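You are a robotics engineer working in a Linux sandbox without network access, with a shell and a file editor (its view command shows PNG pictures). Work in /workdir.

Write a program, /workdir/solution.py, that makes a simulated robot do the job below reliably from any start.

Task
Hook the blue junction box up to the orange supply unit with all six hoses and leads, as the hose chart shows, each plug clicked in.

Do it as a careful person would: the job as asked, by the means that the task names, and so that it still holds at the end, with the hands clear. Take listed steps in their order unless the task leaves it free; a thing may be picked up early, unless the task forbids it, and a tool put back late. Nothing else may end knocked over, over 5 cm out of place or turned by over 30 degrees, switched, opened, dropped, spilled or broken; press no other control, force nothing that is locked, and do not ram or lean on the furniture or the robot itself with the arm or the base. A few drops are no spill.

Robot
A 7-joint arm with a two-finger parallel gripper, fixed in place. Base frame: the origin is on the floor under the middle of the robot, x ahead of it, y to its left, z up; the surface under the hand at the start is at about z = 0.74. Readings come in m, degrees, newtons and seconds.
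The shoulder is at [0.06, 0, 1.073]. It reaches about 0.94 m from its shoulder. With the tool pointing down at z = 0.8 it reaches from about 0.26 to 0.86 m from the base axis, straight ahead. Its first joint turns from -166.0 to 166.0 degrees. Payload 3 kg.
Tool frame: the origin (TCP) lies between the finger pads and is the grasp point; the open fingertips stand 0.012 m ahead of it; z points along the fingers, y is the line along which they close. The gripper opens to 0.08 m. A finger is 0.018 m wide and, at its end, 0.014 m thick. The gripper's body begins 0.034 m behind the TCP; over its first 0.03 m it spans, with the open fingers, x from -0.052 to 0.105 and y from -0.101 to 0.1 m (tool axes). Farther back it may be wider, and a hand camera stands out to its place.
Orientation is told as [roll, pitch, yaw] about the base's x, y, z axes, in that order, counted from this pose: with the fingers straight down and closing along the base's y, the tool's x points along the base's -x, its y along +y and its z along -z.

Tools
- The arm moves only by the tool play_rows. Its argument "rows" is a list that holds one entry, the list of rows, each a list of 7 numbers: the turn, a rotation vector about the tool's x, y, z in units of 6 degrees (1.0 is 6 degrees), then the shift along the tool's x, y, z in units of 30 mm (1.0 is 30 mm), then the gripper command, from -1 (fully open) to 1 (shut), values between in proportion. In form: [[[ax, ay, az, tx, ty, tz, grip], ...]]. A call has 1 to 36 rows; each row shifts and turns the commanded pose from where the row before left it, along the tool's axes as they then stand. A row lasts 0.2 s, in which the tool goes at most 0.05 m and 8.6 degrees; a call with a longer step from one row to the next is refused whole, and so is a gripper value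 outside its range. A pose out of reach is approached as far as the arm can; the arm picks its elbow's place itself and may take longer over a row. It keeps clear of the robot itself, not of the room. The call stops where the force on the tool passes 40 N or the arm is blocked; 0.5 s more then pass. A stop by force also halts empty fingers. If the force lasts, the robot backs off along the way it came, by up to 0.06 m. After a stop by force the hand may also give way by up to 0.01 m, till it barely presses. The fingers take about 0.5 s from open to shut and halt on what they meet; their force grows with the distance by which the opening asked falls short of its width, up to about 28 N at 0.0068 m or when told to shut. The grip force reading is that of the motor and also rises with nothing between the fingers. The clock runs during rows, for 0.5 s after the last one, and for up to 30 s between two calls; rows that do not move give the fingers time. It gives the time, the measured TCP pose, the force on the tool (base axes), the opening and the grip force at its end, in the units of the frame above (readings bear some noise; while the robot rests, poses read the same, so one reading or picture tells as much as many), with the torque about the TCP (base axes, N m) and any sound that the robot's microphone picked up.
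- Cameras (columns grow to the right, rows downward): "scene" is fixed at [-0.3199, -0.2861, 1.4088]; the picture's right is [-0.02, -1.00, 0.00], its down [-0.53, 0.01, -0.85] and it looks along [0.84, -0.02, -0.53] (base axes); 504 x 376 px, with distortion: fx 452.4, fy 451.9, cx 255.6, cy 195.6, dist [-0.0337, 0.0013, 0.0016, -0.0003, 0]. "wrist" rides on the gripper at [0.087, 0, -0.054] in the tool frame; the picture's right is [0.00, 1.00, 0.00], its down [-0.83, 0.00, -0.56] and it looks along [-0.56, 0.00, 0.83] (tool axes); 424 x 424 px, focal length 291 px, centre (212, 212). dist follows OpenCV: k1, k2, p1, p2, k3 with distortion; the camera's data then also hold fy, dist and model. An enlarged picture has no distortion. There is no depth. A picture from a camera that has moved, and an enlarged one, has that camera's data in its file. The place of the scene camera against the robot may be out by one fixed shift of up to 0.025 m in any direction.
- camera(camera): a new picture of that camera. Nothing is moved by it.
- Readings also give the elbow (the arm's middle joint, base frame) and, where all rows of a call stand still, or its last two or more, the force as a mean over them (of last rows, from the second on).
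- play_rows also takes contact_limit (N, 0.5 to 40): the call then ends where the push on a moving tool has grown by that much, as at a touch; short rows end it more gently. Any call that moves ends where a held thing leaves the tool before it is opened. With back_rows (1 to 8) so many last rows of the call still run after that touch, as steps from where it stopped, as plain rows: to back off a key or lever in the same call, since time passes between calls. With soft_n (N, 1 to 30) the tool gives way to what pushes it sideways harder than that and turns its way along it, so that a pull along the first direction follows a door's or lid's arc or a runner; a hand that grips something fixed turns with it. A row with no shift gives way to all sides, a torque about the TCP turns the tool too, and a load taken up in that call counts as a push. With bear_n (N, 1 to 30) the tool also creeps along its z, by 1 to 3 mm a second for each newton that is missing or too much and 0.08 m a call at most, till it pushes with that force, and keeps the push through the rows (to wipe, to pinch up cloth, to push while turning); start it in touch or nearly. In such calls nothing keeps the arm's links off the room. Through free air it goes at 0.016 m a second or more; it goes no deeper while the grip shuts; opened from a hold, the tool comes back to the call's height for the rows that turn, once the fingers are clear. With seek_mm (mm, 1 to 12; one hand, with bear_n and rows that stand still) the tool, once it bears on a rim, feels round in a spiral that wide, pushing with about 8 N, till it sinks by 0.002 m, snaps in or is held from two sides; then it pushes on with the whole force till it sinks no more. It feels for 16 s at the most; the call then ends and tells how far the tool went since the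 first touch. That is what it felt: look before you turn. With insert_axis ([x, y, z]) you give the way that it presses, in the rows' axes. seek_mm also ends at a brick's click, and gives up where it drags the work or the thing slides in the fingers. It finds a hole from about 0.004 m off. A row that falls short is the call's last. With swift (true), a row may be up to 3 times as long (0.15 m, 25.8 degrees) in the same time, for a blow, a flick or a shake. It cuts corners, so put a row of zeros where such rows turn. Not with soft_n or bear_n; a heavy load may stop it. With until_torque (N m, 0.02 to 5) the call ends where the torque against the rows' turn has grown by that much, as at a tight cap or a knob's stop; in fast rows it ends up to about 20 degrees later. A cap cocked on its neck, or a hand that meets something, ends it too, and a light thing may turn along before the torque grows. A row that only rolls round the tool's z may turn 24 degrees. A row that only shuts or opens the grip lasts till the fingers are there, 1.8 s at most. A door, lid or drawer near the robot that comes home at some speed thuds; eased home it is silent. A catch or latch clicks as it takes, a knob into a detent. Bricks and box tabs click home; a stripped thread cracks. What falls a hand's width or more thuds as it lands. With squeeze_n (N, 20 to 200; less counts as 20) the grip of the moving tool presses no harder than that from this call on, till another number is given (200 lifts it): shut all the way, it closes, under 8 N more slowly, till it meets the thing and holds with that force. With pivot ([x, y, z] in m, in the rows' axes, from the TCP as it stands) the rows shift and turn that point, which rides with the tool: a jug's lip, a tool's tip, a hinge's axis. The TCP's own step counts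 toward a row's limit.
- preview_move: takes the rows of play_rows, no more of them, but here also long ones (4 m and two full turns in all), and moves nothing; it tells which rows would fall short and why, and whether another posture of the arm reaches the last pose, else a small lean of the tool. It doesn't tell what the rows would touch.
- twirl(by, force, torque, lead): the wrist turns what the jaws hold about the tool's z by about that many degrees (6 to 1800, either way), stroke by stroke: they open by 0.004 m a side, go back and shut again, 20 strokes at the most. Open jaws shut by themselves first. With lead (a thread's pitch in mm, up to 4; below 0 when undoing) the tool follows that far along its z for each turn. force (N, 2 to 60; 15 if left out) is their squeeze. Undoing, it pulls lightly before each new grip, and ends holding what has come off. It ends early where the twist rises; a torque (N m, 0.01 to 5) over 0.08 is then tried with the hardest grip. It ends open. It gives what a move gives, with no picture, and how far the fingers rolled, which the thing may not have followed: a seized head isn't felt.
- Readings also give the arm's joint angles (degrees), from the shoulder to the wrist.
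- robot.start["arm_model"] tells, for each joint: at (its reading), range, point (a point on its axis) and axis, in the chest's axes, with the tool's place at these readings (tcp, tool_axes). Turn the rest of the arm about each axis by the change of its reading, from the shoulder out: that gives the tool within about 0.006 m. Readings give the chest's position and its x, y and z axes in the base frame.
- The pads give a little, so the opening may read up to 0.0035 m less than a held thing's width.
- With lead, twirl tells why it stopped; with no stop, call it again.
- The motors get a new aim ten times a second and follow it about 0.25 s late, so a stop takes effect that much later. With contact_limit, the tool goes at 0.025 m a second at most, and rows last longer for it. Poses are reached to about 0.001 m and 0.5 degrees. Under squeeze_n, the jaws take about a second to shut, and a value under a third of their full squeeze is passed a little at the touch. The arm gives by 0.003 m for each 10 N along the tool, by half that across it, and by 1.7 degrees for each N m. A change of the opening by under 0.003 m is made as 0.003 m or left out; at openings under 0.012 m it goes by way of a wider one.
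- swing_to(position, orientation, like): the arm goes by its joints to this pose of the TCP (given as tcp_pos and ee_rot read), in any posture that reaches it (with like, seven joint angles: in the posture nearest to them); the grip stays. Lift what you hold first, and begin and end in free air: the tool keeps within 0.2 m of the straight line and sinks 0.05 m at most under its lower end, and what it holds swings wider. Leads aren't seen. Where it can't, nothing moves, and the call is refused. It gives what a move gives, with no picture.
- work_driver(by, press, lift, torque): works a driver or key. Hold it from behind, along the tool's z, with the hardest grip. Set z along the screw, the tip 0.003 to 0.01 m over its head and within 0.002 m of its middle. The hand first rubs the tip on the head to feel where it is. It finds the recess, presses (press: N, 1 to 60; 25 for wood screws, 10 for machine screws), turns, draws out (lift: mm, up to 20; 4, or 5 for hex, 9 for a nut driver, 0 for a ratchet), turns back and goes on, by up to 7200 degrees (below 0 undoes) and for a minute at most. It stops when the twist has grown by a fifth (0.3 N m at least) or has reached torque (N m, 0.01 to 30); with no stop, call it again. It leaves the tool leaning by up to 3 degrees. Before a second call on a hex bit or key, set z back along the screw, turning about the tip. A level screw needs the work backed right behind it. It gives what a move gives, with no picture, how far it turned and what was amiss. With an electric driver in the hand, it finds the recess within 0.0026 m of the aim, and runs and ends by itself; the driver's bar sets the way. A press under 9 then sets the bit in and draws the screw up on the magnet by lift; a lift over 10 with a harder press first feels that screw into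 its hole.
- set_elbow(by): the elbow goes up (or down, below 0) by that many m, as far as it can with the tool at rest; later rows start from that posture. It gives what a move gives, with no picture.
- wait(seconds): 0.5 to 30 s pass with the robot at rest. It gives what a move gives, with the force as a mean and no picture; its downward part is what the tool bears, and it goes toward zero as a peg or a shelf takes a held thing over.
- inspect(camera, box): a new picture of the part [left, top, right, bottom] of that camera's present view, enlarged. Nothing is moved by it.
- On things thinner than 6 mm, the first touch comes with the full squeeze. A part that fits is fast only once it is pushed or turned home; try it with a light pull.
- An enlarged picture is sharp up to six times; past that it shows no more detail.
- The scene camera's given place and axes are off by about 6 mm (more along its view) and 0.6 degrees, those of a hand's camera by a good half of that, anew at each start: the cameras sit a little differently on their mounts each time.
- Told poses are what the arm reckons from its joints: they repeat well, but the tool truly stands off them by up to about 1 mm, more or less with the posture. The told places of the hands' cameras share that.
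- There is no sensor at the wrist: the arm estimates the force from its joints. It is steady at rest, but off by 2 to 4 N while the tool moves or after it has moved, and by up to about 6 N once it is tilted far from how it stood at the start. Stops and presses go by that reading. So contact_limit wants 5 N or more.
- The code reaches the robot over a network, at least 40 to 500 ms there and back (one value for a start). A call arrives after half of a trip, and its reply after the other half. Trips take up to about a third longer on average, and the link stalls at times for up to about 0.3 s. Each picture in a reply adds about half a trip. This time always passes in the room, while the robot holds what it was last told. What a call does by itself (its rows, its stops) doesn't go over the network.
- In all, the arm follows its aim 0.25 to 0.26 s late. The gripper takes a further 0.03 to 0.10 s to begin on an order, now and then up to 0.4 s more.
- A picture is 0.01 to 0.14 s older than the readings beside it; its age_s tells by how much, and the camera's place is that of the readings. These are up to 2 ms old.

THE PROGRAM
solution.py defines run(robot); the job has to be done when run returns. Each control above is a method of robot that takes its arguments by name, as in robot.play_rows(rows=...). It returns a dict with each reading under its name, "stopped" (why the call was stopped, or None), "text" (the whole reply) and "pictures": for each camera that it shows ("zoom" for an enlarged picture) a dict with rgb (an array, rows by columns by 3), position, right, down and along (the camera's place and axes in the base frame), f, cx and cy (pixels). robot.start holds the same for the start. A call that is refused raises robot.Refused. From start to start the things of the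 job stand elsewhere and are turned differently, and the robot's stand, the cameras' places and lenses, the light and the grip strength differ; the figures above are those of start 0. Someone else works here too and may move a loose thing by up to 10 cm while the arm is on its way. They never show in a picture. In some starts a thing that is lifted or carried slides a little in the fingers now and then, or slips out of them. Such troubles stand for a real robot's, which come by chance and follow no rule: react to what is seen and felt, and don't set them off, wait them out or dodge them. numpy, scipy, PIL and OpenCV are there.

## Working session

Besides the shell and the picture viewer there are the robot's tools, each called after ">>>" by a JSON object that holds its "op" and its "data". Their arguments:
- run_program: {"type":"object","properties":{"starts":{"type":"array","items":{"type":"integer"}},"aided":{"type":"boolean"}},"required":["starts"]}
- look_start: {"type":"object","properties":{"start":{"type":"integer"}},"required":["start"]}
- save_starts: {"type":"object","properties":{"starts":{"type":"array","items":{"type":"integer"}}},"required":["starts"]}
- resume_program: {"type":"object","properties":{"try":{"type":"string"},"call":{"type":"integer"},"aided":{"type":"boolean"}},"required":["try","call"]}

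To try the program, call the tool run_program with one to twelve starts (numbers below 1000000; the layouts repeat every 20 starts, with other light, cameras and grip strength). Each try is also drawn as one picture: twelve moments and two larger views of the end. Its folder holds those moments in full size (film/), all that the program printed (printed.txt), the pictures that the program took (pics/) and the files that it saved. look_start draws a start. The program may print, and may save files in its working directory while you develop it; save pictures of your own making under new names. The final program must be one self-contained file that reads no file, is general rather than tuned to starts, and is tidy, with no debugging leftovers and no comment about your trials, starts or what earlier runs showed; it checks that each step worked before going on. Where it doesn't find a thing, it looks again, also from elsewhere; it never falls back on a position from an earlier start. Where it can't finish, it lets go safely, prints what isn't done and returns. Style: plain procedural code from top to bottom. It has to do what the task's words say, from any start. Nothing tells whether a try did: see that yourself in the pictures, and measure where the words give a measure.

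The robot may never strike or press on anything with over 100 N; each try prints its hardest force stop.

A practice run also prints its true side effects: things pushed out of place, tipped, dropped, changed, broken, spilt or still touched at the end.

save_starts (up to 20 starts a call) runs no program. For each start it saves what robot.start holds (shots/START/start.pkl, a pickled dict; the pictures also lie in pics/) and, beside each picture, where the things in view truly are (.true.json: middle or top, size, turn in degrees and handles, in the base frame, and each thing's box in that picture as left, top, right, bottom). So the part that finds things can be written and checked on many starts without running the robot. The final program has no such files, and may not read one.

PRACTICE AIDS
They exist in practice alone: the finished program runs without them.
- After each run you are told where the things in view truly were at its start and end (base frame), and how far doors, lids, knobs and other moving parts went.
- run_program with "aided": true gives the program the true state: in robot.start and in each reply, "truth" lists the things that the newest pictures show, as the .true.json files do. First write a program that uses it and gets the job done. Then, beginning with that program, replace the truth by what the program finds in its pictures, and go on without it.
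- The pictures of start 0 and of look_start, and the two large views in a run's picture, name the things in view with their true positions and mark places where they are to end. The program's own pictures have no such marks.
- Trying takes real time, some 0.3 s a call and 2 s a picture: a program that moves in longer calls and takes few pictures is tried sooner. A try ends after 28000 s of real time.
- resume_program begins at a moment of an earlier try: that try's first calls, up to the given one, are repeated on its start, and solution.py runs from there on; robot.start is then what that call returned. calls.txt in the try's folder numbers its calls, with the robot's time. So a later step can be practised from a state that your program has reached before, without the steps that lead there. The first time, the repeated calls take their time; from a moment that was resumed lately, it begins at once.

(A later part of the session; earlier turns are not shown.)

View /workdir/runs/002_start15/pics/000_scene.png

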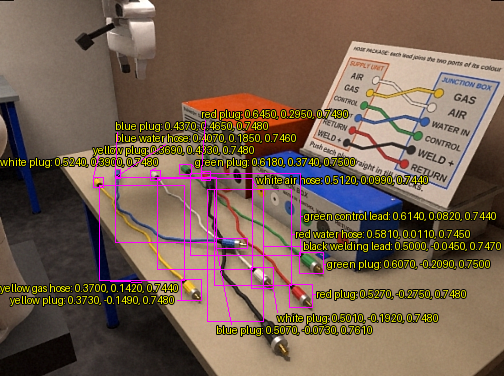

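```bash
cd /workdir; python3 -c "
import json, numpy as np
for s in range(13,20):
    th={}
    for c in ['scene','wrist']:
        for t in json.load(open(f'shots/{s}/pics/000_{c}.true.json'))['things']:
            th[(t['name'],tuple(t['centre']))]=t
    print('start',s)
    for k,t in sorted(th.items()):
        if 'plug' in k[0]: print('   ',t['name'],t['centre'],t['yaw'],t['tilt'], 'r=%.2f'%np.hypot(t['centre'][0]-0.06,t['centre'][1]))
"
python3 -c "
import pickle, numpy as np, cv2
ims=[]
for s in [1,2,3,5,13,15,18,19]:
    d=pickle.load(open(f'shots/{s}/start.pkl','rb'))
    im=d['pictures']['wrist']['rgb'][:,:,::-1].copy()
    cv2.putText(im,str(s),(5,25),0,0.8,(0,255,255),2)
    ims.append(im)
cv2.imwrite('v/w.png',np.vstack([np.hstack(ims[:4]),np.hstack(ims[4:])]))
"
```

```text
start 13
    blue plug [0.107, 0.607, 0.748] 43.0 90 r=0.61
    blue plug [0.503, 0.179, 0.748] 43.0 90 r=0.48
    green plug [0.287, 0.703, 0.75] 36.0 90 r=0.74
    green plug [0.67, 0.263, 0.75] 41.0 90 r=0.66
    red plug [0.214, 0.668, 0.748] 43.0 90 r=0.69
    red plug [0.618, 0.248, 0.748] 44.0 90 r=0.61
    white plug [0.16, 0.66, 0.748] 38.0 90 r=0.67
    white plug [0.557, 0.234, 0.748] 43.0 90 r=0.55
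    yellow plug [0.128, 0.496, 0.748] 43.0 90 r=0.50
    yellow plug [0.524, 0.07, 0.748] 43.0 90 r=0.47
start 14
    blue plug [0.469, -0.092, 0.748] 0.0 90 r=0.42
    blue plug [0.469, 0.492, 0.748] 0.0 90 r=0.64
    green plug [0.661, 0.478, 0.75] 0.0 90 r=0.77
    green plug [0.666, -0.106, 0.75] 0.0 90 r=0.62
    red plug [0.604, 0.436, 0.748] 2.0 90 r=0.70
    red plug [0.619, -0.147, 0.748] 2.0 90 r=0.58
    white plug [0.563, -0.091, 0.748] 0.0 90 r=0.51
    white plug [0.563, 0.491, 0.748] 0.0 90 r=0.70
    yellow plug [0.408, 0.383, 0.748] 2.0 90 r=0.52
    yellow plug [0.433, -0.198, 0.748] 2.0 90 r=0.42
start 15
    blue plug [0.437, 0.465, 0.748] -19.0 90 r=0.60
    blue plug [0.507, -0.073, 0.761] 43.0 91 r=0.45
    green plug [0.607, -0.209, 0.75] -4.0 90 r=0.59
    green plug [0.618, 0.374, 0.75] -3.0 90 r=0.67
    red plug [0.527, -0.275, 0.748] -7.0 90 r=0.54
    red plug [0.645, 0.295, 0.749] -7.0 92 r=0.66
    white plug [0.501, -0.192, 0.748] -2.0 90 r=0.48
    white plug [0.524, 0.39, 0.748] -2.0 90 r=0.61
    yellow plug [0.369, 0.433, 0.748] -1.0 90 r=0.53
    yellow plug [0.373, -0.149, 0.748] 0.0 90 r=0.35
start 16
    blue plug [0.518, 0.44, 0.748] 2.0 90 r=0.64
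    blue plug [0.534, -0.143, 0.748] 1.0 90 r=0.50
    green plug [0.688, -0.298, 0.75] -3.0 90 r=0.70
    green plug [0.721, 0.285, 0.75] -3.0 90 r=0.72
    red plug [0.658, -0.155, 0.748] -4.0 90 r=0.62
    red plug [0.7, 0.427, 0.748] -4.0 90 r=0.77
    white plug [0.609, 0.44, 0.748] 0.0 90 r=0.70
    white plug [0.614, -0.142, 0.748] 0.0 90 r=0.57
    yellow plug [0.482, 0.34, 0.748] 1.0 90 r=0.54
    yellow plug [0.495, -0.242, 0.748] 1.0 90 r=0.50
start 17
    blue plug [0.517, 0.384, 0.748] 0.0 90 r=0.60
    blue plug [0.519, -0.199, 0.748] 0.0 90 r=0.50
    green plug [0.714, -0.16, 0.75] 0.0 90 r=0.67
    green plug [0.715, 0.424, 0.75] 0.0 90 r=0.78
    red plug [0.665, -0.237, 0.748] 0.0 90 r=0.65
    red plug [0.669, 0.346, 0.748] 0.0 90 r=0.70
    white plug [0.613, -0.191, 0.748] 0.0 90 r=0.59
    white plug [0.613, 0.391, 0.748] 0.0 90 r=0.68
    yellow plug [0.459, 0.36, 0.748] 2.0 90 r=0.54
    yellow plug [0.474, -0.222, 0.748] 2.0 90 r=0.47
start 18
    blue plug [0.09, 0.573, 0.748] 45.0 90 r=0.57
    blue plug [0.502, 0.161, 0.748] 45.0 90 r=0.47
    green plug [0.288, 0.699, 0.75] 36.0 90 r=0.74
    green plug [0.69, 0.278, 0.75] 47.0 90 r=0.69
    red plug [0.232, 0.598, 0.748] 48.0 90 r=0.62
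    red plug [0.662, 0.207, 0.748] -133.0 90 r=0.64
    white plug [0.192, 0.777, 0.748] 31.0 90 r=0.79
    white plug [0.501, 0.288, 0.749] 17.0 86 r=0.53
    yellow plug [0.031, 0.532, 0.748] 47.0 90 r=0.53
    yellow plug [0.455, 0.133, 0.748] 47.0 90 r=0.42
start 19
    blue plug [0.469, -0.045, 0.748] 0.0 90 r=0.41
    blue plug [0.471, 0.538, 0.748] 0.0 90 r=0.68
    green plug [0.656, -0.137, 0.75] -2.0 90 r=0.61
    green plug [0.681, 0.447, 0.75] -2.0 90 r=0.77
    red plug [0.606, -0.041, 0.748] -2.0 90 r=0.55
    red plug [0.63, 0.542, 0.748] -2.0 90 r=0.79
    white plug [0.563, -0.091, 0.748] 0.0 90 r=0.51
    white plug [0.563, 0.491, 0.748] 0.0 90 r=0.70
    yellow plug [0.406, -0.127, 0.748] -3.0 90 r=0.37
    yellow plug [0.44, 0.454, 0.748] -3.0 90 r=0.59
```

View /workdir/v/w.png

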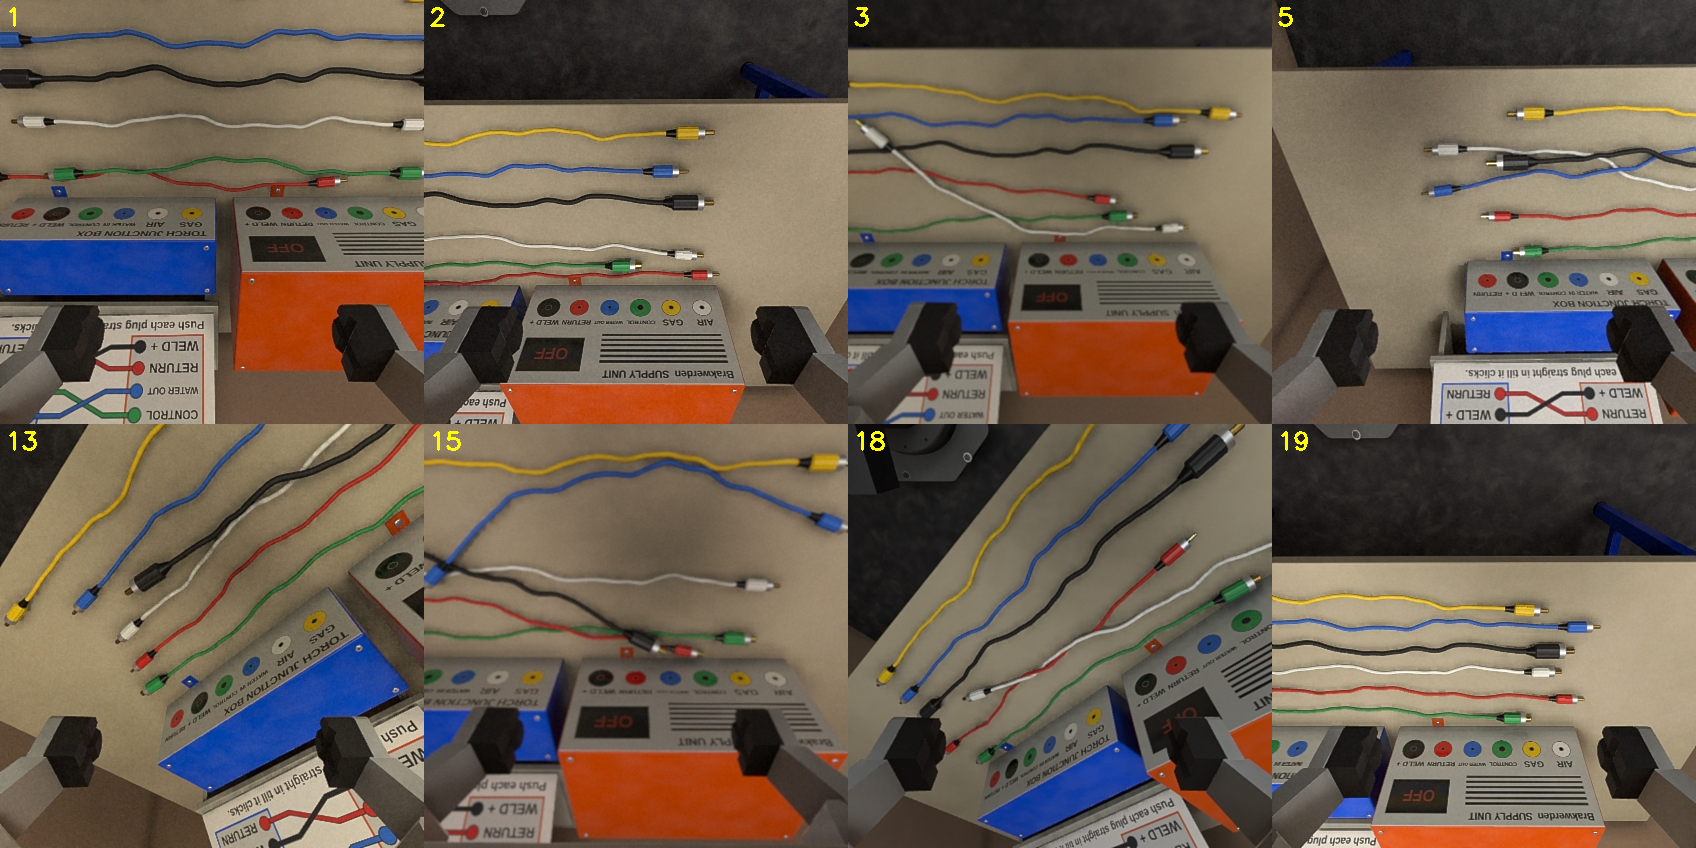

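```bash
cd /workdir; cat > base.py <<'EOF'
import numpy as np, cv2, pickle, time
from scipy.spatial.transform import Rotation as Rot
R0 = np.diag([-1.0, 1.0, -1.0])
def pose_of(r):
    return np.array(r["tcp_pos"], float), Rot.from_euler("xyz", r["ee_rot"], degrees=True).as_matrix() @ R0
def rpy_of(R):
    return Rot.from_matrix(R @ R0.T).as_euler("xyz", degrees=True)
def mk(yaw, tilt=0.0):
    # yaw: heading of tool -x ; tilt>0: fingers point toward heading
    return Rot.from_euler("z", yaw, degrees=True).as_matrix() @ Rot.from_euler("y", -tilt, degrees=True).as_matrix() @ R0
def rows_to(p, R, p1, R1, grip, step=0.04, turn=7.5):
    rv = Rot.from_matrix(R.T @ R1).as_rotvec()
    n = int(max(1, np.ceil(np.linalg.norm(p1 - p) / step), np.ceil(np.degrees(np.linalg.norm(rv)) / turn)))
    rows = []
    for i in range(n):
        Ri = R @ Rot.from_rotvec(rv * i / n).as_matrix()
        rows.append([*(np.degrees(rv) / n / 6), *(Ri.T @ (p1 - p) / n / 0.03), grip])
    return [[float(v) for v in r] for r in rows]
class S: pass
def go(robot, p1, R1, grip=-1, **kw):
    p, R = pose_of(S.last)
    step = kw.pop('step', 0.04)
    rows = rows_to(p, R, np.array(p1, float), R1, grip, step)
    for i in range(0, len(rows), 36):
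        S.last = robot.play_rows(rows=[rows[i:i+36]], **kw)
    p, R = pose_of(S.last)
    print('go err', np.round((p - p1) * 1000, 1), np.round(np.degrees(Rot.from_matrix(R.T @ R1).as_rotvec()), 2), S.last['stopped'], S.last['contact_force'], S.last['time_s'], list(S.last.get('pictures', {})))
    return S.last
def keep(name, r):
    pickle.dump(r, open(name + '.pkl', 'wb'))
EOF
cat base.py > solution.py; cat >> solution.py <<'EOF'
def run(robot):
    S.last = robot.start
    t=time.time()
    r = go(robot, [0.58, 0.30, 0.95], mk(0, 10))
    print(r['text'])
    r = robot.camera(camera='wrist'); keep('a0', r); print(r['text'], r.keys())
    r = go(robot, [0.66, 0.30, 0.84], mk(0, 30))
    r = robot.camera(camera='wrist'); keep('a1', r)
    r = robot.inspect(camera='wrist', box=[106,106,318,318]); keep('a2', r); print(r['text'], {k:v for k,v in r['pictures']['zoom'].items() if k!='rgb'}, r['pictures']['zoom']['rgb'].shape)
    r = robot.camera(camera='scene'); keep('a3', r)
    r = robot.inspect(camera='scene', box=[100,60,300,260]); keep('a4', r)
    r = go(robot, [0.66, 0.02, 0.84], mk(0, 30))
    r = robot.camera(camera='wrist'); keep('a5', r)
    r = robot.inspect(camera='wrist', box=[106,106,318,318]); keep('a6', r)
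    r = go(robot, [0.60, -0.12, 0.84], mk(0, 0))
    r = robot.camera(camera='wrist'); keep('a7', r)
    r = robot.inspect(camera='wrist', box=[106,106,318,318]); keep('a8', r)
    r = robot.camera(camera='scene'); keep('a9', r)
    r = go(robot, [0.60, -0.14, 0.84], mk(-90, 0))
    r = robot.camera(camera='wrist'); keep('a10', r)
    r = robot.inspect(camera='wrist', box=[106,106,318,318]); keep('a11', r)
    r = robot.camera(camera='scene'); keep('a12', r)
    r = robot.inspect(camera='scene', box=[200,130,440,370]); keep('a13', r)
    print(time.time()-t)
EOF
```

```text
(no output)
```

>>> {"op": "run_program", "data": {"starts": [6], "aided": true}}

```text
start 6: the program ran to its end; ended at 14 s after 19 calls; force stops 0; side effects: none; picture: runs/003_start6/film.png
truly, at the start (base frame, m): white air hose middle [0.563, 0.2, 0.744]; white plug middle [0.563, 0.491, 0.748], turned 0.0 degrees; white plug middle [0.563, -0.091, 0.748], turned 0.0 degrees; yellow gas hose middle [0.411, 0.175, 0.744]; yellow plug middle [0.408, 0.466, 0.748], turned 1.0 degrees; yellow plug middle [0.414, -0.116, 0.748], turned 1.0 degrees; green control lead middle [0.677, 0.127, 0.744]; green plug middle [0.69, 0.419, 0.75], turned -3.0 degrees; green plug middle [0.664, -0.165, 0.75], turned -3.0 degrees; blue water hose middle [0.467, 0.209, 0.744]; blue plug middle [0.466, 0.501, 0.748], turned 0.0 degrees; blue plug middle [0.469, -0.082, 0.748], turned 0.0 degrees; red water hose middle [0.617, 0.156, 0.744]; red plug middle [0.615, 0.448, 0.748], turned 0.0 degrees; red plug middle [0.617, -0.135, 0.748], turned 0.0 degrees; black welding lead middle [0.515, 0.2, 0.745]
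truly, at the end (base frame, m): white air hose middle [0.563, 0.2, 0.744]; white plug middle [0.563, 0.491, 0.748], turned 0.0 degrees; white plug middle [0.563, -0.091, 0.748], turned 0.0 degrees; yellow gas hose middle [0.411, 0.175, 0.744]; yellow plug middle [0.408, 0.466, 0.748], turned 1.0 degrees; yellow plug middle [0.414, -0.116, 0.748], turned 1.0 degrees; green control lead middle [0.677, 0.127, 0.744]; green plug middle [0.69, 0.419, 0.75], turned -3.0 degrees; green plug middle [0.664, -0.165, 0.75], turned -3.0 degrees; blue water hose middle [0.467, 0.209, 0.744]; blue plug middle [0.466, 0.501, 0.748], turned 0.0 degrees; blue plug middle [0.469, -0.082, 0.748], turned 0.0 degrees; red water hose middle [0.617, 0.156, 0.744]; red plug middle [0.615, 0.448, 0.748], turned 0.0 degrees; red plug middle [0.617, -0.135, 0.748], turned 0.0 degrees; black welding lead middle [0.515, 0.2, 0.745]
go err [ 0.2  0.1 -0.1] [ 0.  -0.2  0. ] None [-0.5, -1.2, 0.9] 2.7 []
time_s: 2.7
tcp_pos: [0.5802, 0.3001, 0.9499]
ee_rot: [0.0, -9.8, 0.0]
contact_force: [-0.5, -1.2, 0.9]
ft_torque: [-0.1, 0.02, 0.0]
finger_gap: 0.0801
grasp_force: 0.0
joint angles: [-18.0, 21.9, 50.5, 120.2, -33.6, 41.5, 53.8]
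elbow: [0.238, 0.0089, 1.3471]
joints allow a turn about the tool's z of: [70.0, -280.0]
chest position: [-0.0001, -0.0001, 1.073]
chest axes: [[1.0, 0.0, -0.0001], [0.0, 1.0, 0.0], [0.0001, 0.0, 1.0]]
taken dict_keys(['stopped', 'text', 'taken', 'truth', 'pictures'])
go err [0.2 0.1 0.2] [-0.1 -0.  -0. ] None [0.0, -1.4, -1.5] 4.4 []
2.00 times; it has an f, cx and cy of its own {'position': array([0.5587, 0.2988, 0.8428]), 'right': array([-0.0031,  1.    , -0.0019]), 'down': array([0.4312, 0.003 , 0.9022]), 'along': array([ 0.9022,  0.002 , -0.4312]), 'f': 582.5, 'cx': 212.0, 'cy': 212.0, 'age_s': 0.047} (424, 424, 3)
go err [ 0.8 -0.8 -0.3] [0.15 0.1  0.26] None [-0.7, -1.4, -1.0] 7.5 []
go err [-1.4  0.9 -0.3] [ 0.4  0.2 -0.4] None [0.0, -1.1, 0.0] 9.7 []
go err [ 0.5 -0.3  0.2] [-0.2  0.2 -0.2] None [0.0, 0.7, -2.4] 13.5 []
9.025290489196777
```

```bash
cd /workdir; ls runs/003_start6 runs/003_start6/pics; cat runs/003_start6/calls.txt | cut -c1-200; cat > mont.py <<'EOF'
import sys, cv2, numpy as np
def mont(ims, out, cols=4, size=None):
    ims=[cv2.imread(i) if isinstance(i,str) else i for i in ims]
    if size: ims=[cv2.resize(i,(int(i.shape[1]*size/i.shape[0]),size),interpolation=cv2.INTER_CUBIC) for i in ims]
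    h=max(i.shape[0] for i in ims); w=max(i.shape[1] for i in ims)
    cols=min(cols,len(ims))
    rows=(len(ims)+cols-1)//cols
    M=np.zeros((rows*h,cols*w,3),np.uint8)
    for k,i in enumerate(ims):
        M[k//cols*h:k//cols*h+i.shape[0],k%cols*w:k%cols*w+i.shape[1]]=i
    cv2.imwrite(out,M)
if __name__=='__main__':
    mont(sys.argv[4:],sys.argv[1],int(sys.argv[2]),int(sys.argv[3]))
EOF
python3 mont.py v/m.png 4 0 $(ls runs/003_start6/pics/*.png | tail -n +3)
```

```text
runs/003_start6:
a0.pkl
a1.pkl
a10.pkl
a11.pkl
a12.pkl
a13.pkl
a2.pkl
a3.pkl
a4.pkl
a5.pkl
a6.pkl
a7.pkl
a8.pkl
a9.pkl
calls.txt
film
film.png
pics
printed.txt
solution.py

runs/003_start6/pics:
000_scene.json
000_scene.png
000_wrist.json
000_wrist.png
002_wrist.json
002_wrist.png
004_wrist.json
004_wrist.png
005_zoom.json
005_zoom.png
006_scene.json
006_scene.png
007_zoom.json
007_zoom.png
009_wrist.json
009_wrist.png
010_zoom.json
010_zoom.png
012_wrist.json
012_wrist.png
013_zoom.json
013_zoom.png
015_scene.json
015_scene.png
017_wrist.json
017_wrist.png
018_zoom.json
018_zoom.png
019_scene.json
019_scene.png
020_zoom.json
020_zoom.png
1 2.7 s play_rows
2 2.9 s camera
3 4.4 s play_rows
4 4.5 s camera
5 4.7 s inspect
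6 5.0 s camera
7 5.2 s inspect
8 7.5 s play_rows
9 7.7 s camera
10 7.9 s inspect
11 9.7 s play_rows
12 9.9 s camera
13 10.1 s inspect
14 10.3 s camera
15 13.5 s play_rows
16 13.6 s camera
17 13.8 s inspect
18 14.1 s camera
19 14.3 s inspect
```

View /workdir/v/m.png

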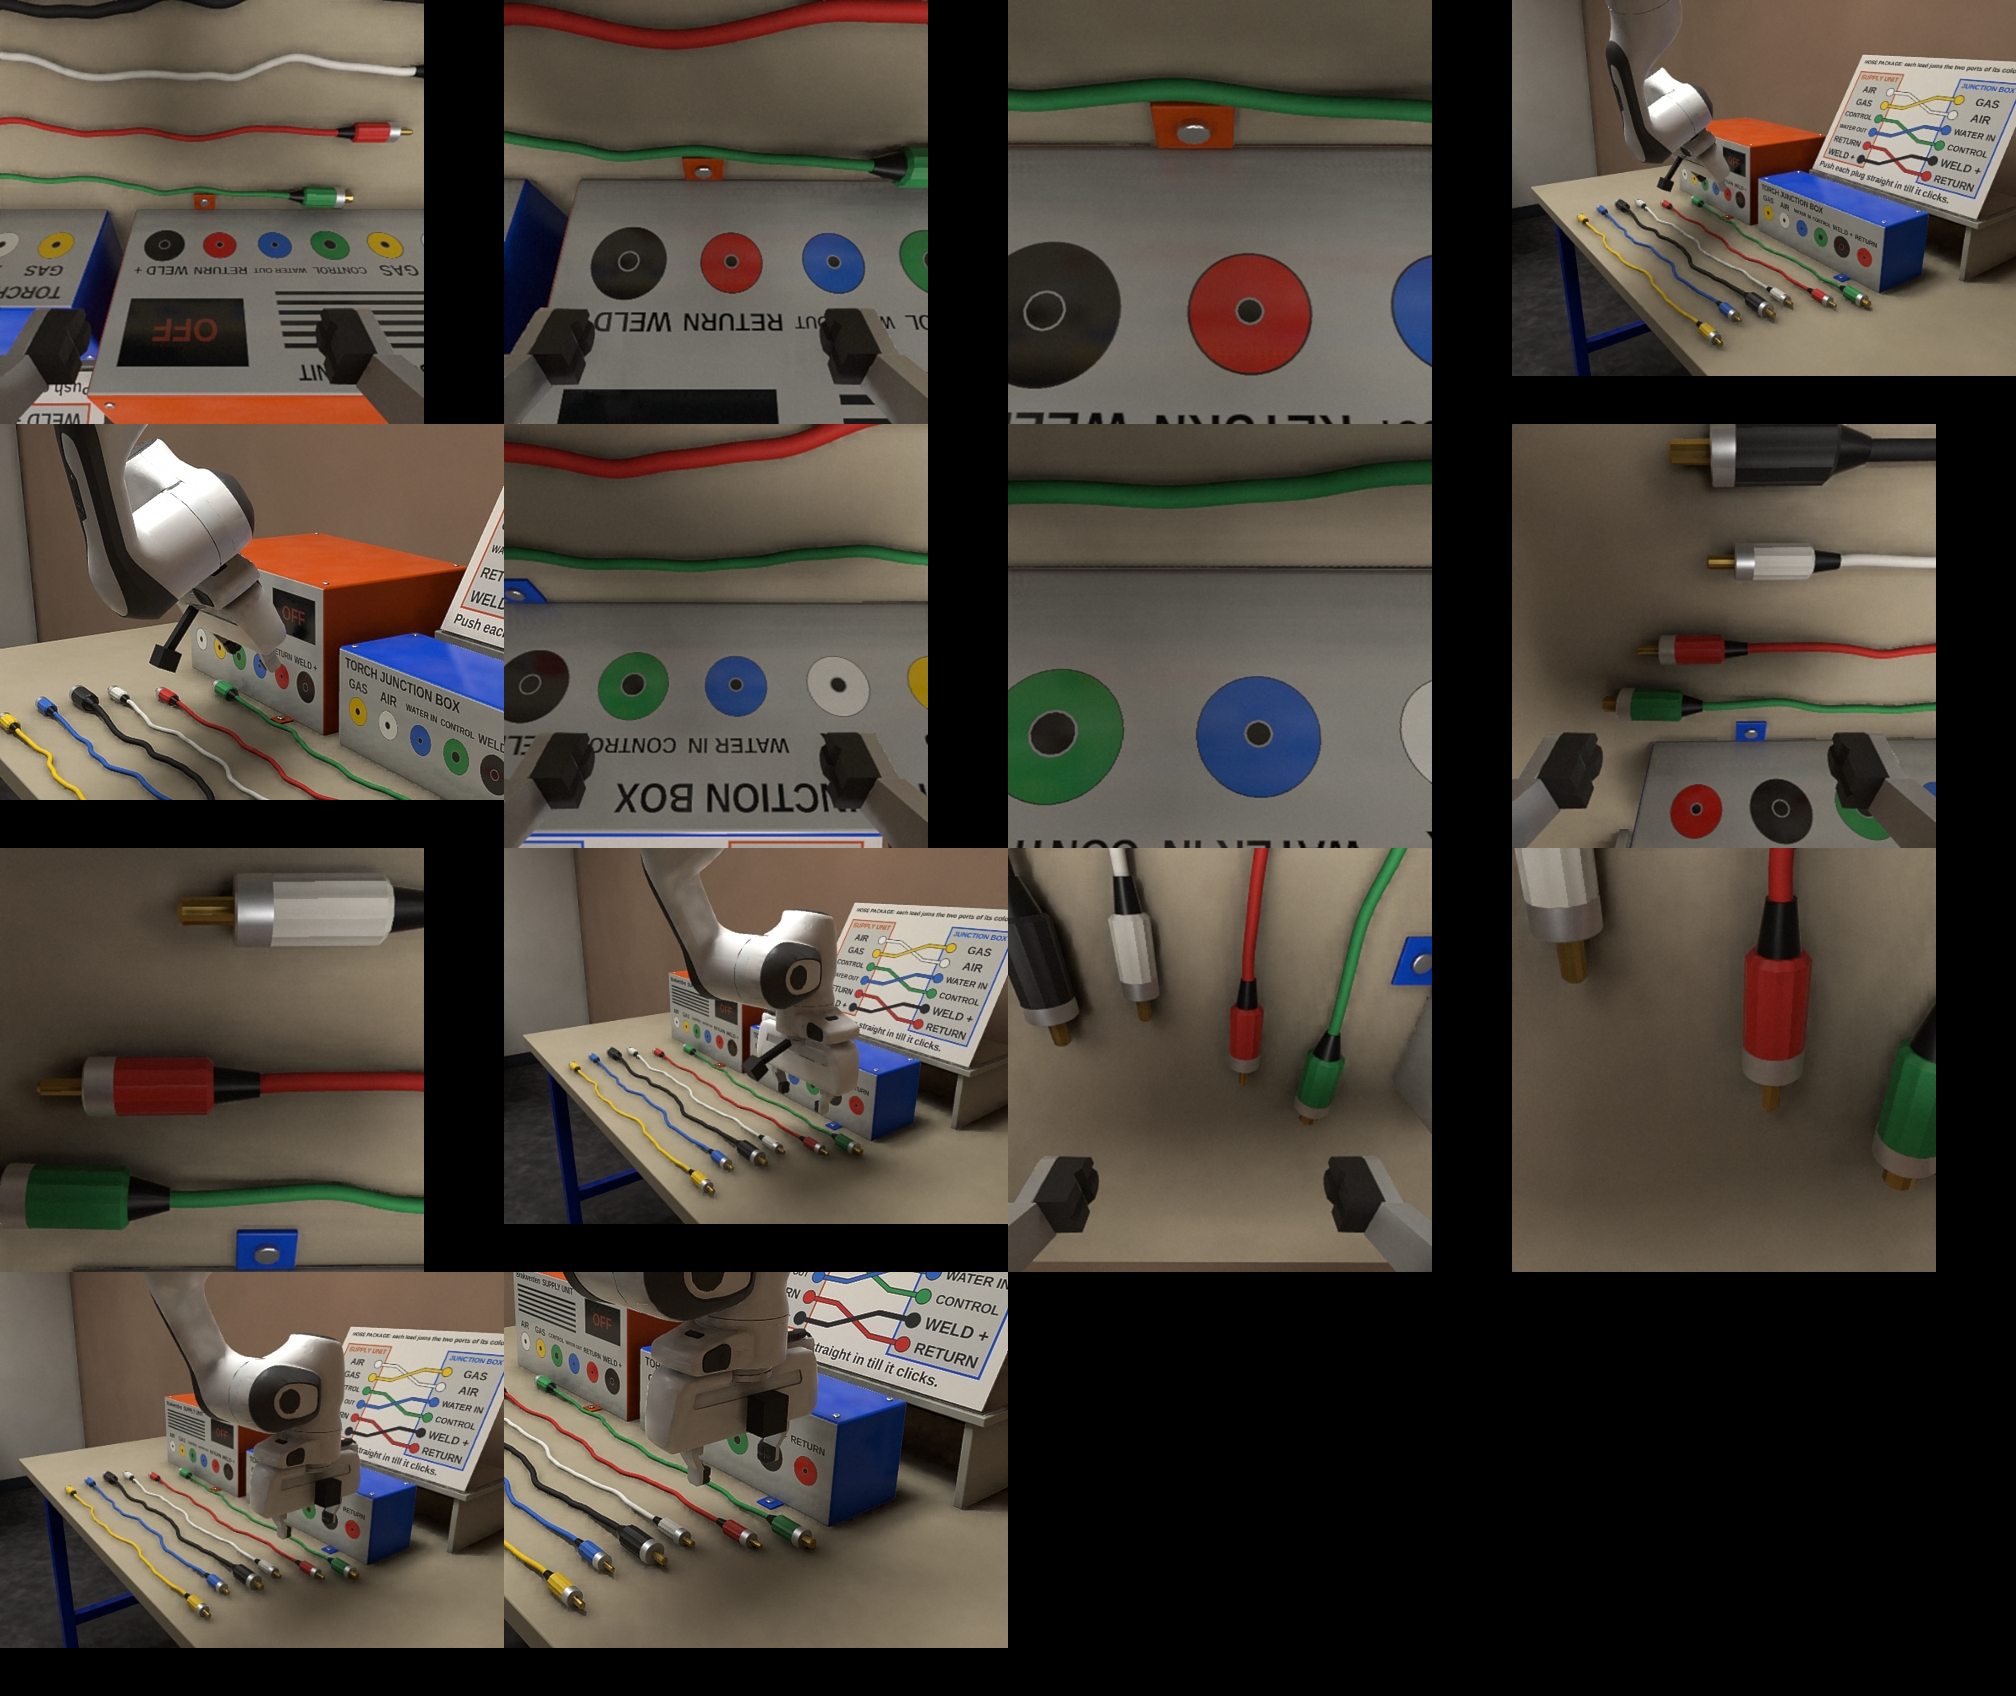

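```bash
cd /workdir; cat > geo.py <<'EOF'
import numpy as np, pickle, cv2
def load(f):
    r=pickle.load(open(f,'rb')); return list(r['pictures'].values())[0]
def ray(p,u,v):
    d=p['along']+(u-p['cx'])/p['f']*p['right']+(v-p['cy'])/p.get('fy',p['f'])*p['down']
    return d/np.linalg.norm(d)
def tri(obs):
    A=np.zeros((3,3));b=np.zeros(3)
    for p,u,v in obs:
        d=ray(p,u,v);M=np.eye(3)-np.outer(d,d);A+=M;b+=M@p['position']
    return np.linalg.solve(A,b)
def onplane(p,u,v,ax,val):
    d=ray(p,u,v);return p['position']+d*(val-p['position'][ax])/d[ax]
EOF
python3 -c "
from geo import *
np.set_printoptions(precision=4,suppress=True)
D='runs/003_start6/'
a0,a1,a5,a7,a10,a8=[load(D+f'a{i}.pkl') for i in (0,1,5,7,10,8)]
print('blk',tri([(a0,164.5,244.5),(a1,124.5,261)]))
print('red',tri([(a0,220,244.5),(a1,227.5,261.5)]))
print('blu',tri([(a0,275,244.5),(a1,329.5,261.5)]))
print('blk2',tri([(a5,25.5,260.5),(a7,269,384)]))
X=0.728
for u in [164.5,220,275,330,385]: print(onplane(a0,u,244.5,0,X))
for u in [25.5,129,232,334.5]: print(onplane(a5,u,260.5,0,X))
print(onplane(a7,184,385,0,X))
print('top',onplane(a0,87,395,0,X), 'bottom',onplane(a0,135,209,0,X))
print('top',onplane(a5,200,410,0,X), 'bottom',onplane(a5,200,179,0,X))
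for nm,pts in dict(white=[(177,63),(235,63),(274,63),(393,63)],red=[(38,238),(82,238),(114,238),(215,238),(261,236)]).items():
    print(nm,[onplane(a8,u,v,2,0.748)[1].round(4) for u,v in pts])
for nm,pts in dict(black=[(157,27),(199,27),(223,27),(328,27),(360,27)],green=[(90,281),(105,281),(119,281),(170,281),(191,281)]).items():
    print(nm,[onplane(a7,u,v,2,0.751)[1].round(4) for u,v in pts])
print(pickle.load(open(D+'a7.pkl','rb'))['truth'])
"
cat base.py > solution.py; cat >> solution.py <<'EOF'
def run(robot):
    S.last = robot.start
    cam = robot.start['pictures']['scene']
    p = np.array([0.42, -0.1, 1.0])
    d = p - cam['position']
    yaw = np.degrees(np.arctan2(d[1], d[0])) - 90
    r = go(robot, p, mk(yaw, 0), grip=0.3); keep('p0', r)
    v = p + [0,0,0.07] - cam['position']
    u = cam['cx'] + cam['f'] * (v @ cam['right']) / (v @ cam['along']); w = cam['cy'] + cam['f'] * (v @ cam['down']) / (v @ cam['along'])
    r = robot.inspect(camera='scene', box=[int(u-110),max(0,int(w-90)),int(u+110),int(w+75)]); keep('a0', r)
    r = go(robot, p, mk(yaw+90, 0), grip=0.3); keep('p1', r)
    r = robot.inspect(camera='scene', box=[int(u-110),max(0,int(w-90)),int(u+110),int(w+75)]); keep('a1', r)
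    r = go(robot, p, mk(yaw-90, 0), grip=0.3); keep('p2', r)
    r = robot.inspect(camera='scene', box=[int(u-110),max(0,int(w-90)),int(u+110),int(w+75)]); keep('a2', r)
    print(robot.preview_move(rows=[[[0,0,0,0,0,3,0],[0,0,20,0,0,0,0],[0,0,20,0,0,0,0]]]))
    print([m for m in dir(robot)])
EOF
```

```text
blk [0.7165 0.2505 0.7977]
red [0.7165 0.3074 0.7978]
blu [0.7162 0.3637 0.7979]
blk2 [ 0.7143 -0.0833  0.7988]
[0.728  0.2481 0.7883]
[0.728  0.3076 0.7884]
[0.728  0.3664 0.7885]
[0.728  0.4252 0.7886]
[0.728  0.484  0.7887]
[ 0.728  -0.0924  0.7945]
[ 0.728  -0.031   0.7944]
[0.728  0.0302 0.7943]
[0.728  0.0912 0.7942]
[ 0.728  -0.1405  0.793 ]
top [0.728  0.2083 0.9288] bottom [0.728  0.206  0.7331]
top [0.728  0.0126 0.8687] bottom [0.728  0.0101 0.7376]
white [np.float64(-0.1282), np.float64(-0.1133), np.float64(-0.1033), np.float64(-0.0727)]
red [np.float64(-0.1739), np.float64(-0.1602), np.float64(-0.1502), np.float64(-0.1188), np.float64(-0.1045)]
black [np.float64(-0.1414), np.float64(-0.1241), np.float64(-0.1142), np.float64(-0.071), np.float64(-0.0578)]
green [np.float64(-0.206), np.float64(-0.1955), np.float64(-0.1857), np.float64(-0.1498), np.float64(-0.135)]
[{'name': 'white air hose', 'centre': [0.563, 0.2, 0.744], 'corners': [[0.563, 0.46, 0.748], [0.563, -0.06, 0.748], [0.563, -0.06, 0.748], [0.563, 0.46, 0.748]], 'top_z': 0.748}, {'name': 'white plug', 'centre': [0.563, 0.491, 0.748], 'size': [0.018, 0.018, 0.066], 'yaw': 0.0, 'tilt': 90, 'foot_top_z': [0.737, 0.76]}, {'name': 'white plug', 'centre': [0.563, -0.091, 0.748], 'size': [0.018, 0.018, 0.066], 'yaw': 0.0, 'tilt': 90, 'foot_top_z': [0.737, 0.76]}, {'name': 'yellow gas hose', 'centre': [0.411, 0.175, 0.744], 'corners': [[0.408, 0.435, 0.748], [0.414, -0.085, 0.748], [0.414, -0.085, 0.748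], [0.408, 0.435, 0.748]], 'top_z': 0.748}, {'name': 'yellow plug', 'centre': [0.408, 0.466, 0.748], 'size': [0.018, 0.018, 0.066], 'yaw': 1.0, 'tilt': 90, 'foot_top_z': [0.737, 0.76]}, {'name': 'yellow plug', 'centre': [0.414, -0.116, 0.748], 'size': [0.018, 0.018, 0.066], 'yaw': 1.0, 'tilt': 90, 'foot_top_z': [0.737, 0.76]}, {'name': 'green control lead', 'centre': [0.677, 0.127, 0.744], 'corners': [[0.665, -0.133, 0.75], [0.665, -0.133, 0.75], [0.688, 0.387, 0.75], [0.688, 0.387, 0.75]], 'top_z': 0.75}, {'name': 'green plug', 'centre': [0.69, 0.419, 0.75], 'size': [0.022, 0.022, 0.068], 'yaw': -3.0, 'tilt': 90, 'foot_top_z': [0.736, 0.765]}, {'name': 'green plug', 'centre': [0.664, -0.165, 0.75], 'size': [0.022, 0.022, 0.068], 'yaw': -3.0, 'tilt': 90, 'foot_top_z': [0.736, 0.765]}, {'name': 'blue water hose', 'centre': [0.467, 0.209, 0.744], 'corners': [[0.466, 0.469, 0.748], [0.469, -0.051, 0.748], [0.469, -0.051, 0.748], [0.466, 0.469, 0.748]], 'top_z': 0.748}, {'name': 'blue plug', 'centre': [0.466, 0.501, 0.748], 'size': [0.018, 0.018, 0.067], 'yaw': 0.0, 'tilt': 90, 'foot_top_z': [0.737, 0.76]}, {'name': 'blue plug', 'centre': [0.469, -0.082, 0.748], 'size': [0.018, 0.018, 0.067], 'yaw': 0.0, 'tilt': 90, 'foot_top_z': [0.737, 0.76]}, {'name': 'red water hose', 'centre': [0.617, 0.156, 0.744], 'corners': [[0.615, 0.417, 0.748], [0.617, -0.104, 0.748], [0.617, -0.104, 0.748], [0.615, 0.417, 0.748]], 'top_z': 0.748}, {'name': 'red plug', 'centre': [0.615, 0.448, 0.748], 'size': [0.018, 0.018, 0.067], 'yaw': 0.0, 'tilt': 90, 'foot_top_z': [0.737, 0.76]}, {'name': 'red plug', 'centre': [0.617, -0.135, 0.748], 'size': [0.018, 0.018, 0.067], 'yaw': 0.0, 'tilt': 90, 'foot_top_z': [0.737, 0.76]}, {'name': 'black welding lead', 'centre': [0.515, 0.2, 0.745], 'corners': [[0.516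, 0.46, 0.752], [0.516, -0.06, 0.752], [0.516, -0.06, 0.752], [0.516, 0.46, 0.752]], 'top_z': 0.752}]
```

>>> {"op": "run_program", "data": {"starts": [6]}}

```text
start 6: the program ran to its end; ended at 13 s after 7 calls; force stops 0; side effects: none; picture: runs/004_start6/film.png
truly, at the start (base frame, m): white air hose middle [0.563, 0.2, 0.744]; white plug middle [0.563, 0.491, 0.748], turned 0.0 degrees; white plug middle [0.563, -0.091, 0.748], turned 0.0 degrees; yellow gas hose middle [0.411, 0.175, 0.744]; yellow plug middle [0.408, 0.466, 0.748], turned 1.0 degrees; yellow plug middle [0.414, -0.116, 0.748], turned 1.0 degrees; green control lead middle [0.677, 0.127, 0.744]; green plug middle [0.69, 0.419, 0.75], turned -3.0 degrees; green plug middle [0.664, -0.165, 0.75], turned -3.0 degrees; blue water hose middle [0.467, 0.209, 0.744]; blue plug middle [0.466, 0.501, 0.748], turned 0.0 degrees; blue plug middle [0.469, -0.082, 0.748], turned 0.0 degrees; red water hose middle [0.617, 0.156, 0.744]; red plug middle [0.615, 0.448, 0.748], turned 0.0 degrees; red plug middle [0.617, -0.135, 0.748], turned 0.0 degrees; black welding lead middle [0.515, 0.2, 0.745]
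truly, at the end (base frame, m): white air hose middle [0.563, 0.2, 0.744]; white plug middle [0.563, 0.491, 0.748], turned 0.0 degrees; white plug middle [0.563, -0.091, 0.748], turned 0.0 degrees; yellow gas hose middle [0.411, 0.175, 0.744]; yellow plug middle [0.408, 0.466, 0.748], turned 1.0 degrees; yellow plug middle [0.414, -0.116, 0.748], turned 1.0 degrees; green control lead middle [0.677, 0.127, 0.744]; green plug middle [0.69, 0.419, 0.75], turned -3.0 degrees; green plug middle [0.664, -0.165, 0.75], turned -3.0 degrees; blue water hose middle [0.467, 0.209, 0.744]; blue plug middle [0.466, 0.501, 0.748], turned 0.0 degrees; blue plug middle [0.469, -0.082, 0.748], turned 0.0 degrees; red water hose middle [0.617, 0.156, 0.744]; red plug middle [0.615, 0.448, 0.748], turned 0.0 degrees; red plug middle [0.617, -0.135, 0.748], turned 0.0 degrees; black welding lead middle [0.515, 0.2, 0.745]
go err [-0.2 -0.4 -0.8] [ 0.1  -0.3   0.15] None [-0.4, 0.3, 0.1] 3.0 []
go err [0.1 0.1 1. ] [-0.1  -0.1   0.05] None [1.4, -1.0, -1.2] 6.4 []
go err [0.4 0.2 0.6] [ 0.4   0.   -0.05] None [-0.2, -0.2, -0.7] 12.1 []
{'stopped': None, 'text': 'every row is in reach', 'every row is in reach': '', 'pictures': {}}
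['Refused', '__class__', '__delattr__', '__dict__', '__dir__', '__doc__', '__eq__', '__firstlineno__', '__format__', '__ge__', '__getattr__', '__getattribute__', '__getstate__', '__gt__', '__hash__', '__init__', '__init_subclass__', '__le__', '__lt__', '__module__', '__ne__', '__new__', '__reduce__', '__reduce_ex__', '__repr__', '__setattr__', '__sizeof__', '__static_attributes__', '__str__', '__subclasshook__', '__weakref__', '_answer', '_n', 'start']
```

```bash
cd /workdir; python3 mont.py v/m.png 3 480 runs/004_start6/pics/*zoom.png; python3 -c "
from geo import *
import pickle
np.set_printoptions(precision=4,suppress=True)
for i in range(3):
    p=load(f'runs/004_start6/a{i}.pkl'); print({k:v for k,v in p.items() if k!='rgb'}, p['rgb'].shape)
    r=pickle.load(open(f'runs/004_start6/p{i}.pkl','rb')); print(r['tcp_pos'],r['ee_rot'],r['finger_gap'])
"
```

```text
{'position': array([ 0.1064, -0.6442,  1.1709]), 'right': array([ 0.8024, -0.5968,  0.    ]), 'down': array([-0.1818, -0.2444, -0.9525]), 'along': array([ 0.5684,  0.7643, -0.3046]), 'f': 1094.1, 'cx': 383.2, 'cy': 373.3, 'age_s': 0.098} (376, 504, 3)
[0.4198, -0.1004, 0.9992] [0.1, 0.3, -29.8] 0.028
{'position': array([ 0.1064, -0.6442,  1.1709]), 'right': array([ 0.8024, -0.5968,  0.    ]), 'down': array([-0.1818, -0.2444, -0.9525]), 'along': array([ 0.5684,  0.7643, -0.3046]), 'f': 1094.1, 'cx': 383.2, 'cy': 373.3, 'age_s': 0.063} (376, 504, 3)
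[0.4201, -0.0999, 1.001] [-0.1, 0.1, 60.1] 0.028
{'position': array([ 0.1064, -0.6442,  1.1709]), 'right': array([ 0.8024, -0.5968,  0.    ]), 'down': array([-0.1818, -0.2444, -0.9525]), 'along': array([ 0.5684,  0.7643, -0.3046]), 'f': 1094.1, 'cx': 383.2, 'cy': 373.3, 'age_s': 0.068} (376, 504, 3)
[0.4204, -0.0998, 1.0006] [0.4, 0.0, -120.0] 0.028
```

View /workdir/v/m.png

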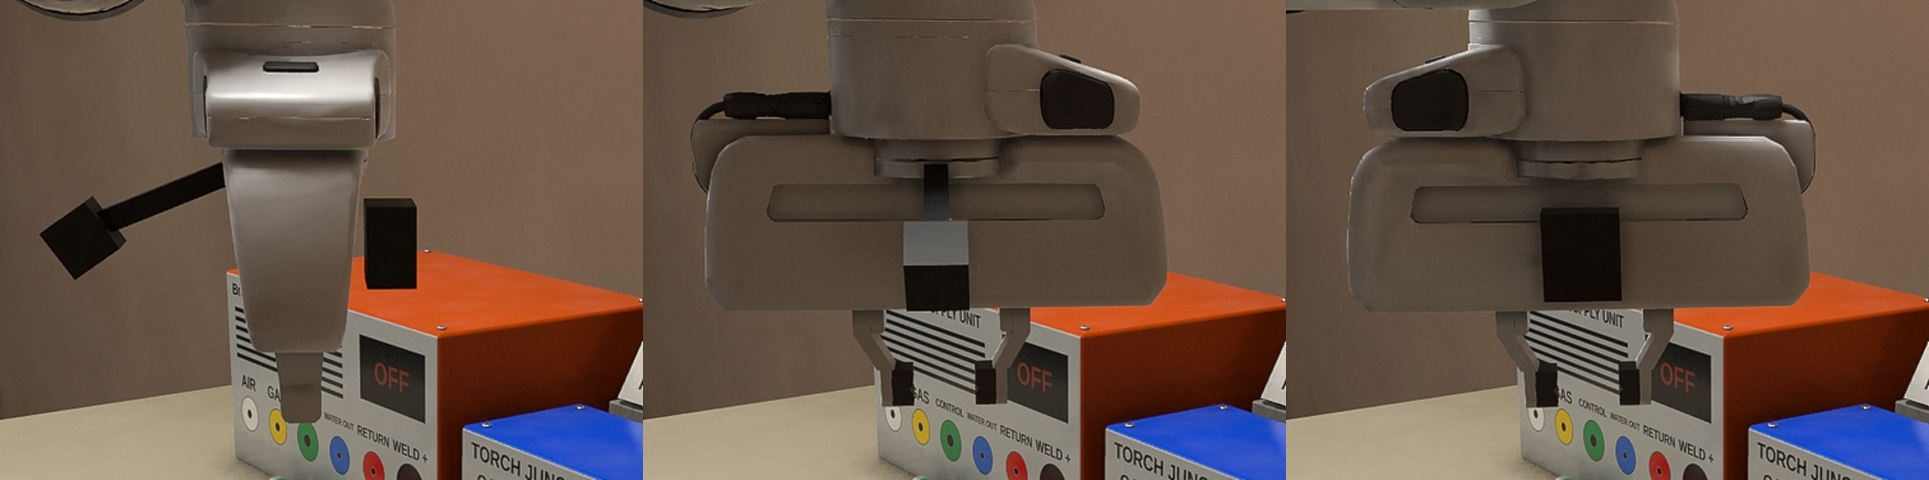

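```bash
cd /workdir
python3 -c "
from geo import *
np.set_printoptions(precision=4,suppress=True)
D='runs/003_start6/'
a0,a1,a5,a7,a4=[load(D+f'a{i}.pkl') for i in (0,1,5,7,4)]
X=0.7165
print('top',onplane(a0,87,395,0,X), 'bottom',onplane(a0,135,209,0,X))
print('bottom',onplane(a5,200,179,0,0.7143), onplane(a7,141,318,0,0.7143))
p=pickle.load(open('shots/2/start.pkl','rb'))['pictures']['wrist']
P=[onplane(p,u,307.5,2,0.798) for u in (124.5,155,186,216.5,247,278)]
print(np.array(P)); X=P[0][0]
for uv in [(79,385),(320,385),(107,286),(291,286)]: print(onplane(p,*uv,0,X))
p=pickle.load(open('shots/5/start.pkl','rb'))['pictures']['wrist']
P=[onplane(p,u,v,2,0.798) for u,v in ((215.5,281),(245.5,280.5),(276,280),(306,279.5),(336,279),(366,278.5))]
print(np.array(P)); X=P[0][0]
for uv in [(192,313),(196,261),(378,259)]: print(onplane(p,*uv,0,X))
print(onplane(p,193,353,2,0.86))
p=pickle.load(open('shots/2/start.pkl','rb'))['pictures']['scene']
s=504/630
for uv in [(218,52),(303,4),(404,103),(311,167)]: print('o',onplane(p,uv[0]*s,uv[1]*s,2,0.93))
for uv in [(321,188),(367,158),(490,283),(441,322)]: print('b',onplane(p,uv[0]*s,uv[1]*s,2,0.86))
for uv in [(467,11),(383,161),(562,307)]: print('chart',onplane(p,uv[0]*s,uv[1]*s,2,0.86), onplane(p,uv[0]*s,uv[1]*s,2,1.1))
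for uv in [(43,107),(270,470)]: print('table',onplane(p,uv[0]*s,uv[1]*s,2,0.739))
"

```

```text
top [0.7165 0.2126 0.9316] bottom [0.7165 0.2104 0.7451]
bottom [0.7143 0.0107 0.7461] [ 0.7143 -0.1775  0.7481]
[[0.6625 0.3098 0.798 ]
 [0.6623 0.3655 0.798 ]
 [0.662  0.422  0.798 ]
 [0.6618 0.4777 0.798 ]
 [0.6616 0.5332 0.798 ]
 [0.6613 0.5897 0.798 ]]
[0.6625 0.2777 0.9323]
[0.6625 0.6258 0.9314]
[0.6625 0.2627 0.7474]
[0.6625 0.6251 0.7461]
[[ 0.7615 -0.1816  0.798 ]
 [ 0.7602 -0.1267  0.798 ]
 [ 0.7589 -0.0709  0.798 ]
 [ 0.7576 -0.0162  0.798 ]
 [ 0.7562  0.0383  0.798 ]
 [ 0.7549  0.0927  0.798 ]]
[ 0.7615 -0.2209  0.8672]
[ 0.7615 -0.2198  0.7457]
[0.7615 0.1441 0.7399]
[ 0.8922 -0.2243  0.86  ]
o [0.6733 0.6072 0.93  ]
o [0.9162 0.6387 0.93  ]
o [0.8975 0.258  0.93  ]
o [0.6519 0.2308 0.93  ]
b [0.6704 0.2248 0.86  ]
b [0.7905 0.2329 0.86  ]
b [ 0.7883 -0.1166  0.86  ]
b [ 0.6688 -0.1218  0.86  ]
chart [1.2879 0.4641 0.86  ] [1.0038 0.2451 1.1   ]
chart [0.8118 0.2079 0.86  ] [0.6626 0.0615 1.1   ]
chart [ 0.8549 -0.2209  0.86  ] [ 0.6935 -0.2458  1.1   ]
table [0.3144 0.9051 0.739 ]
table [ 0.3133 -0.1283  0.739 ]
```

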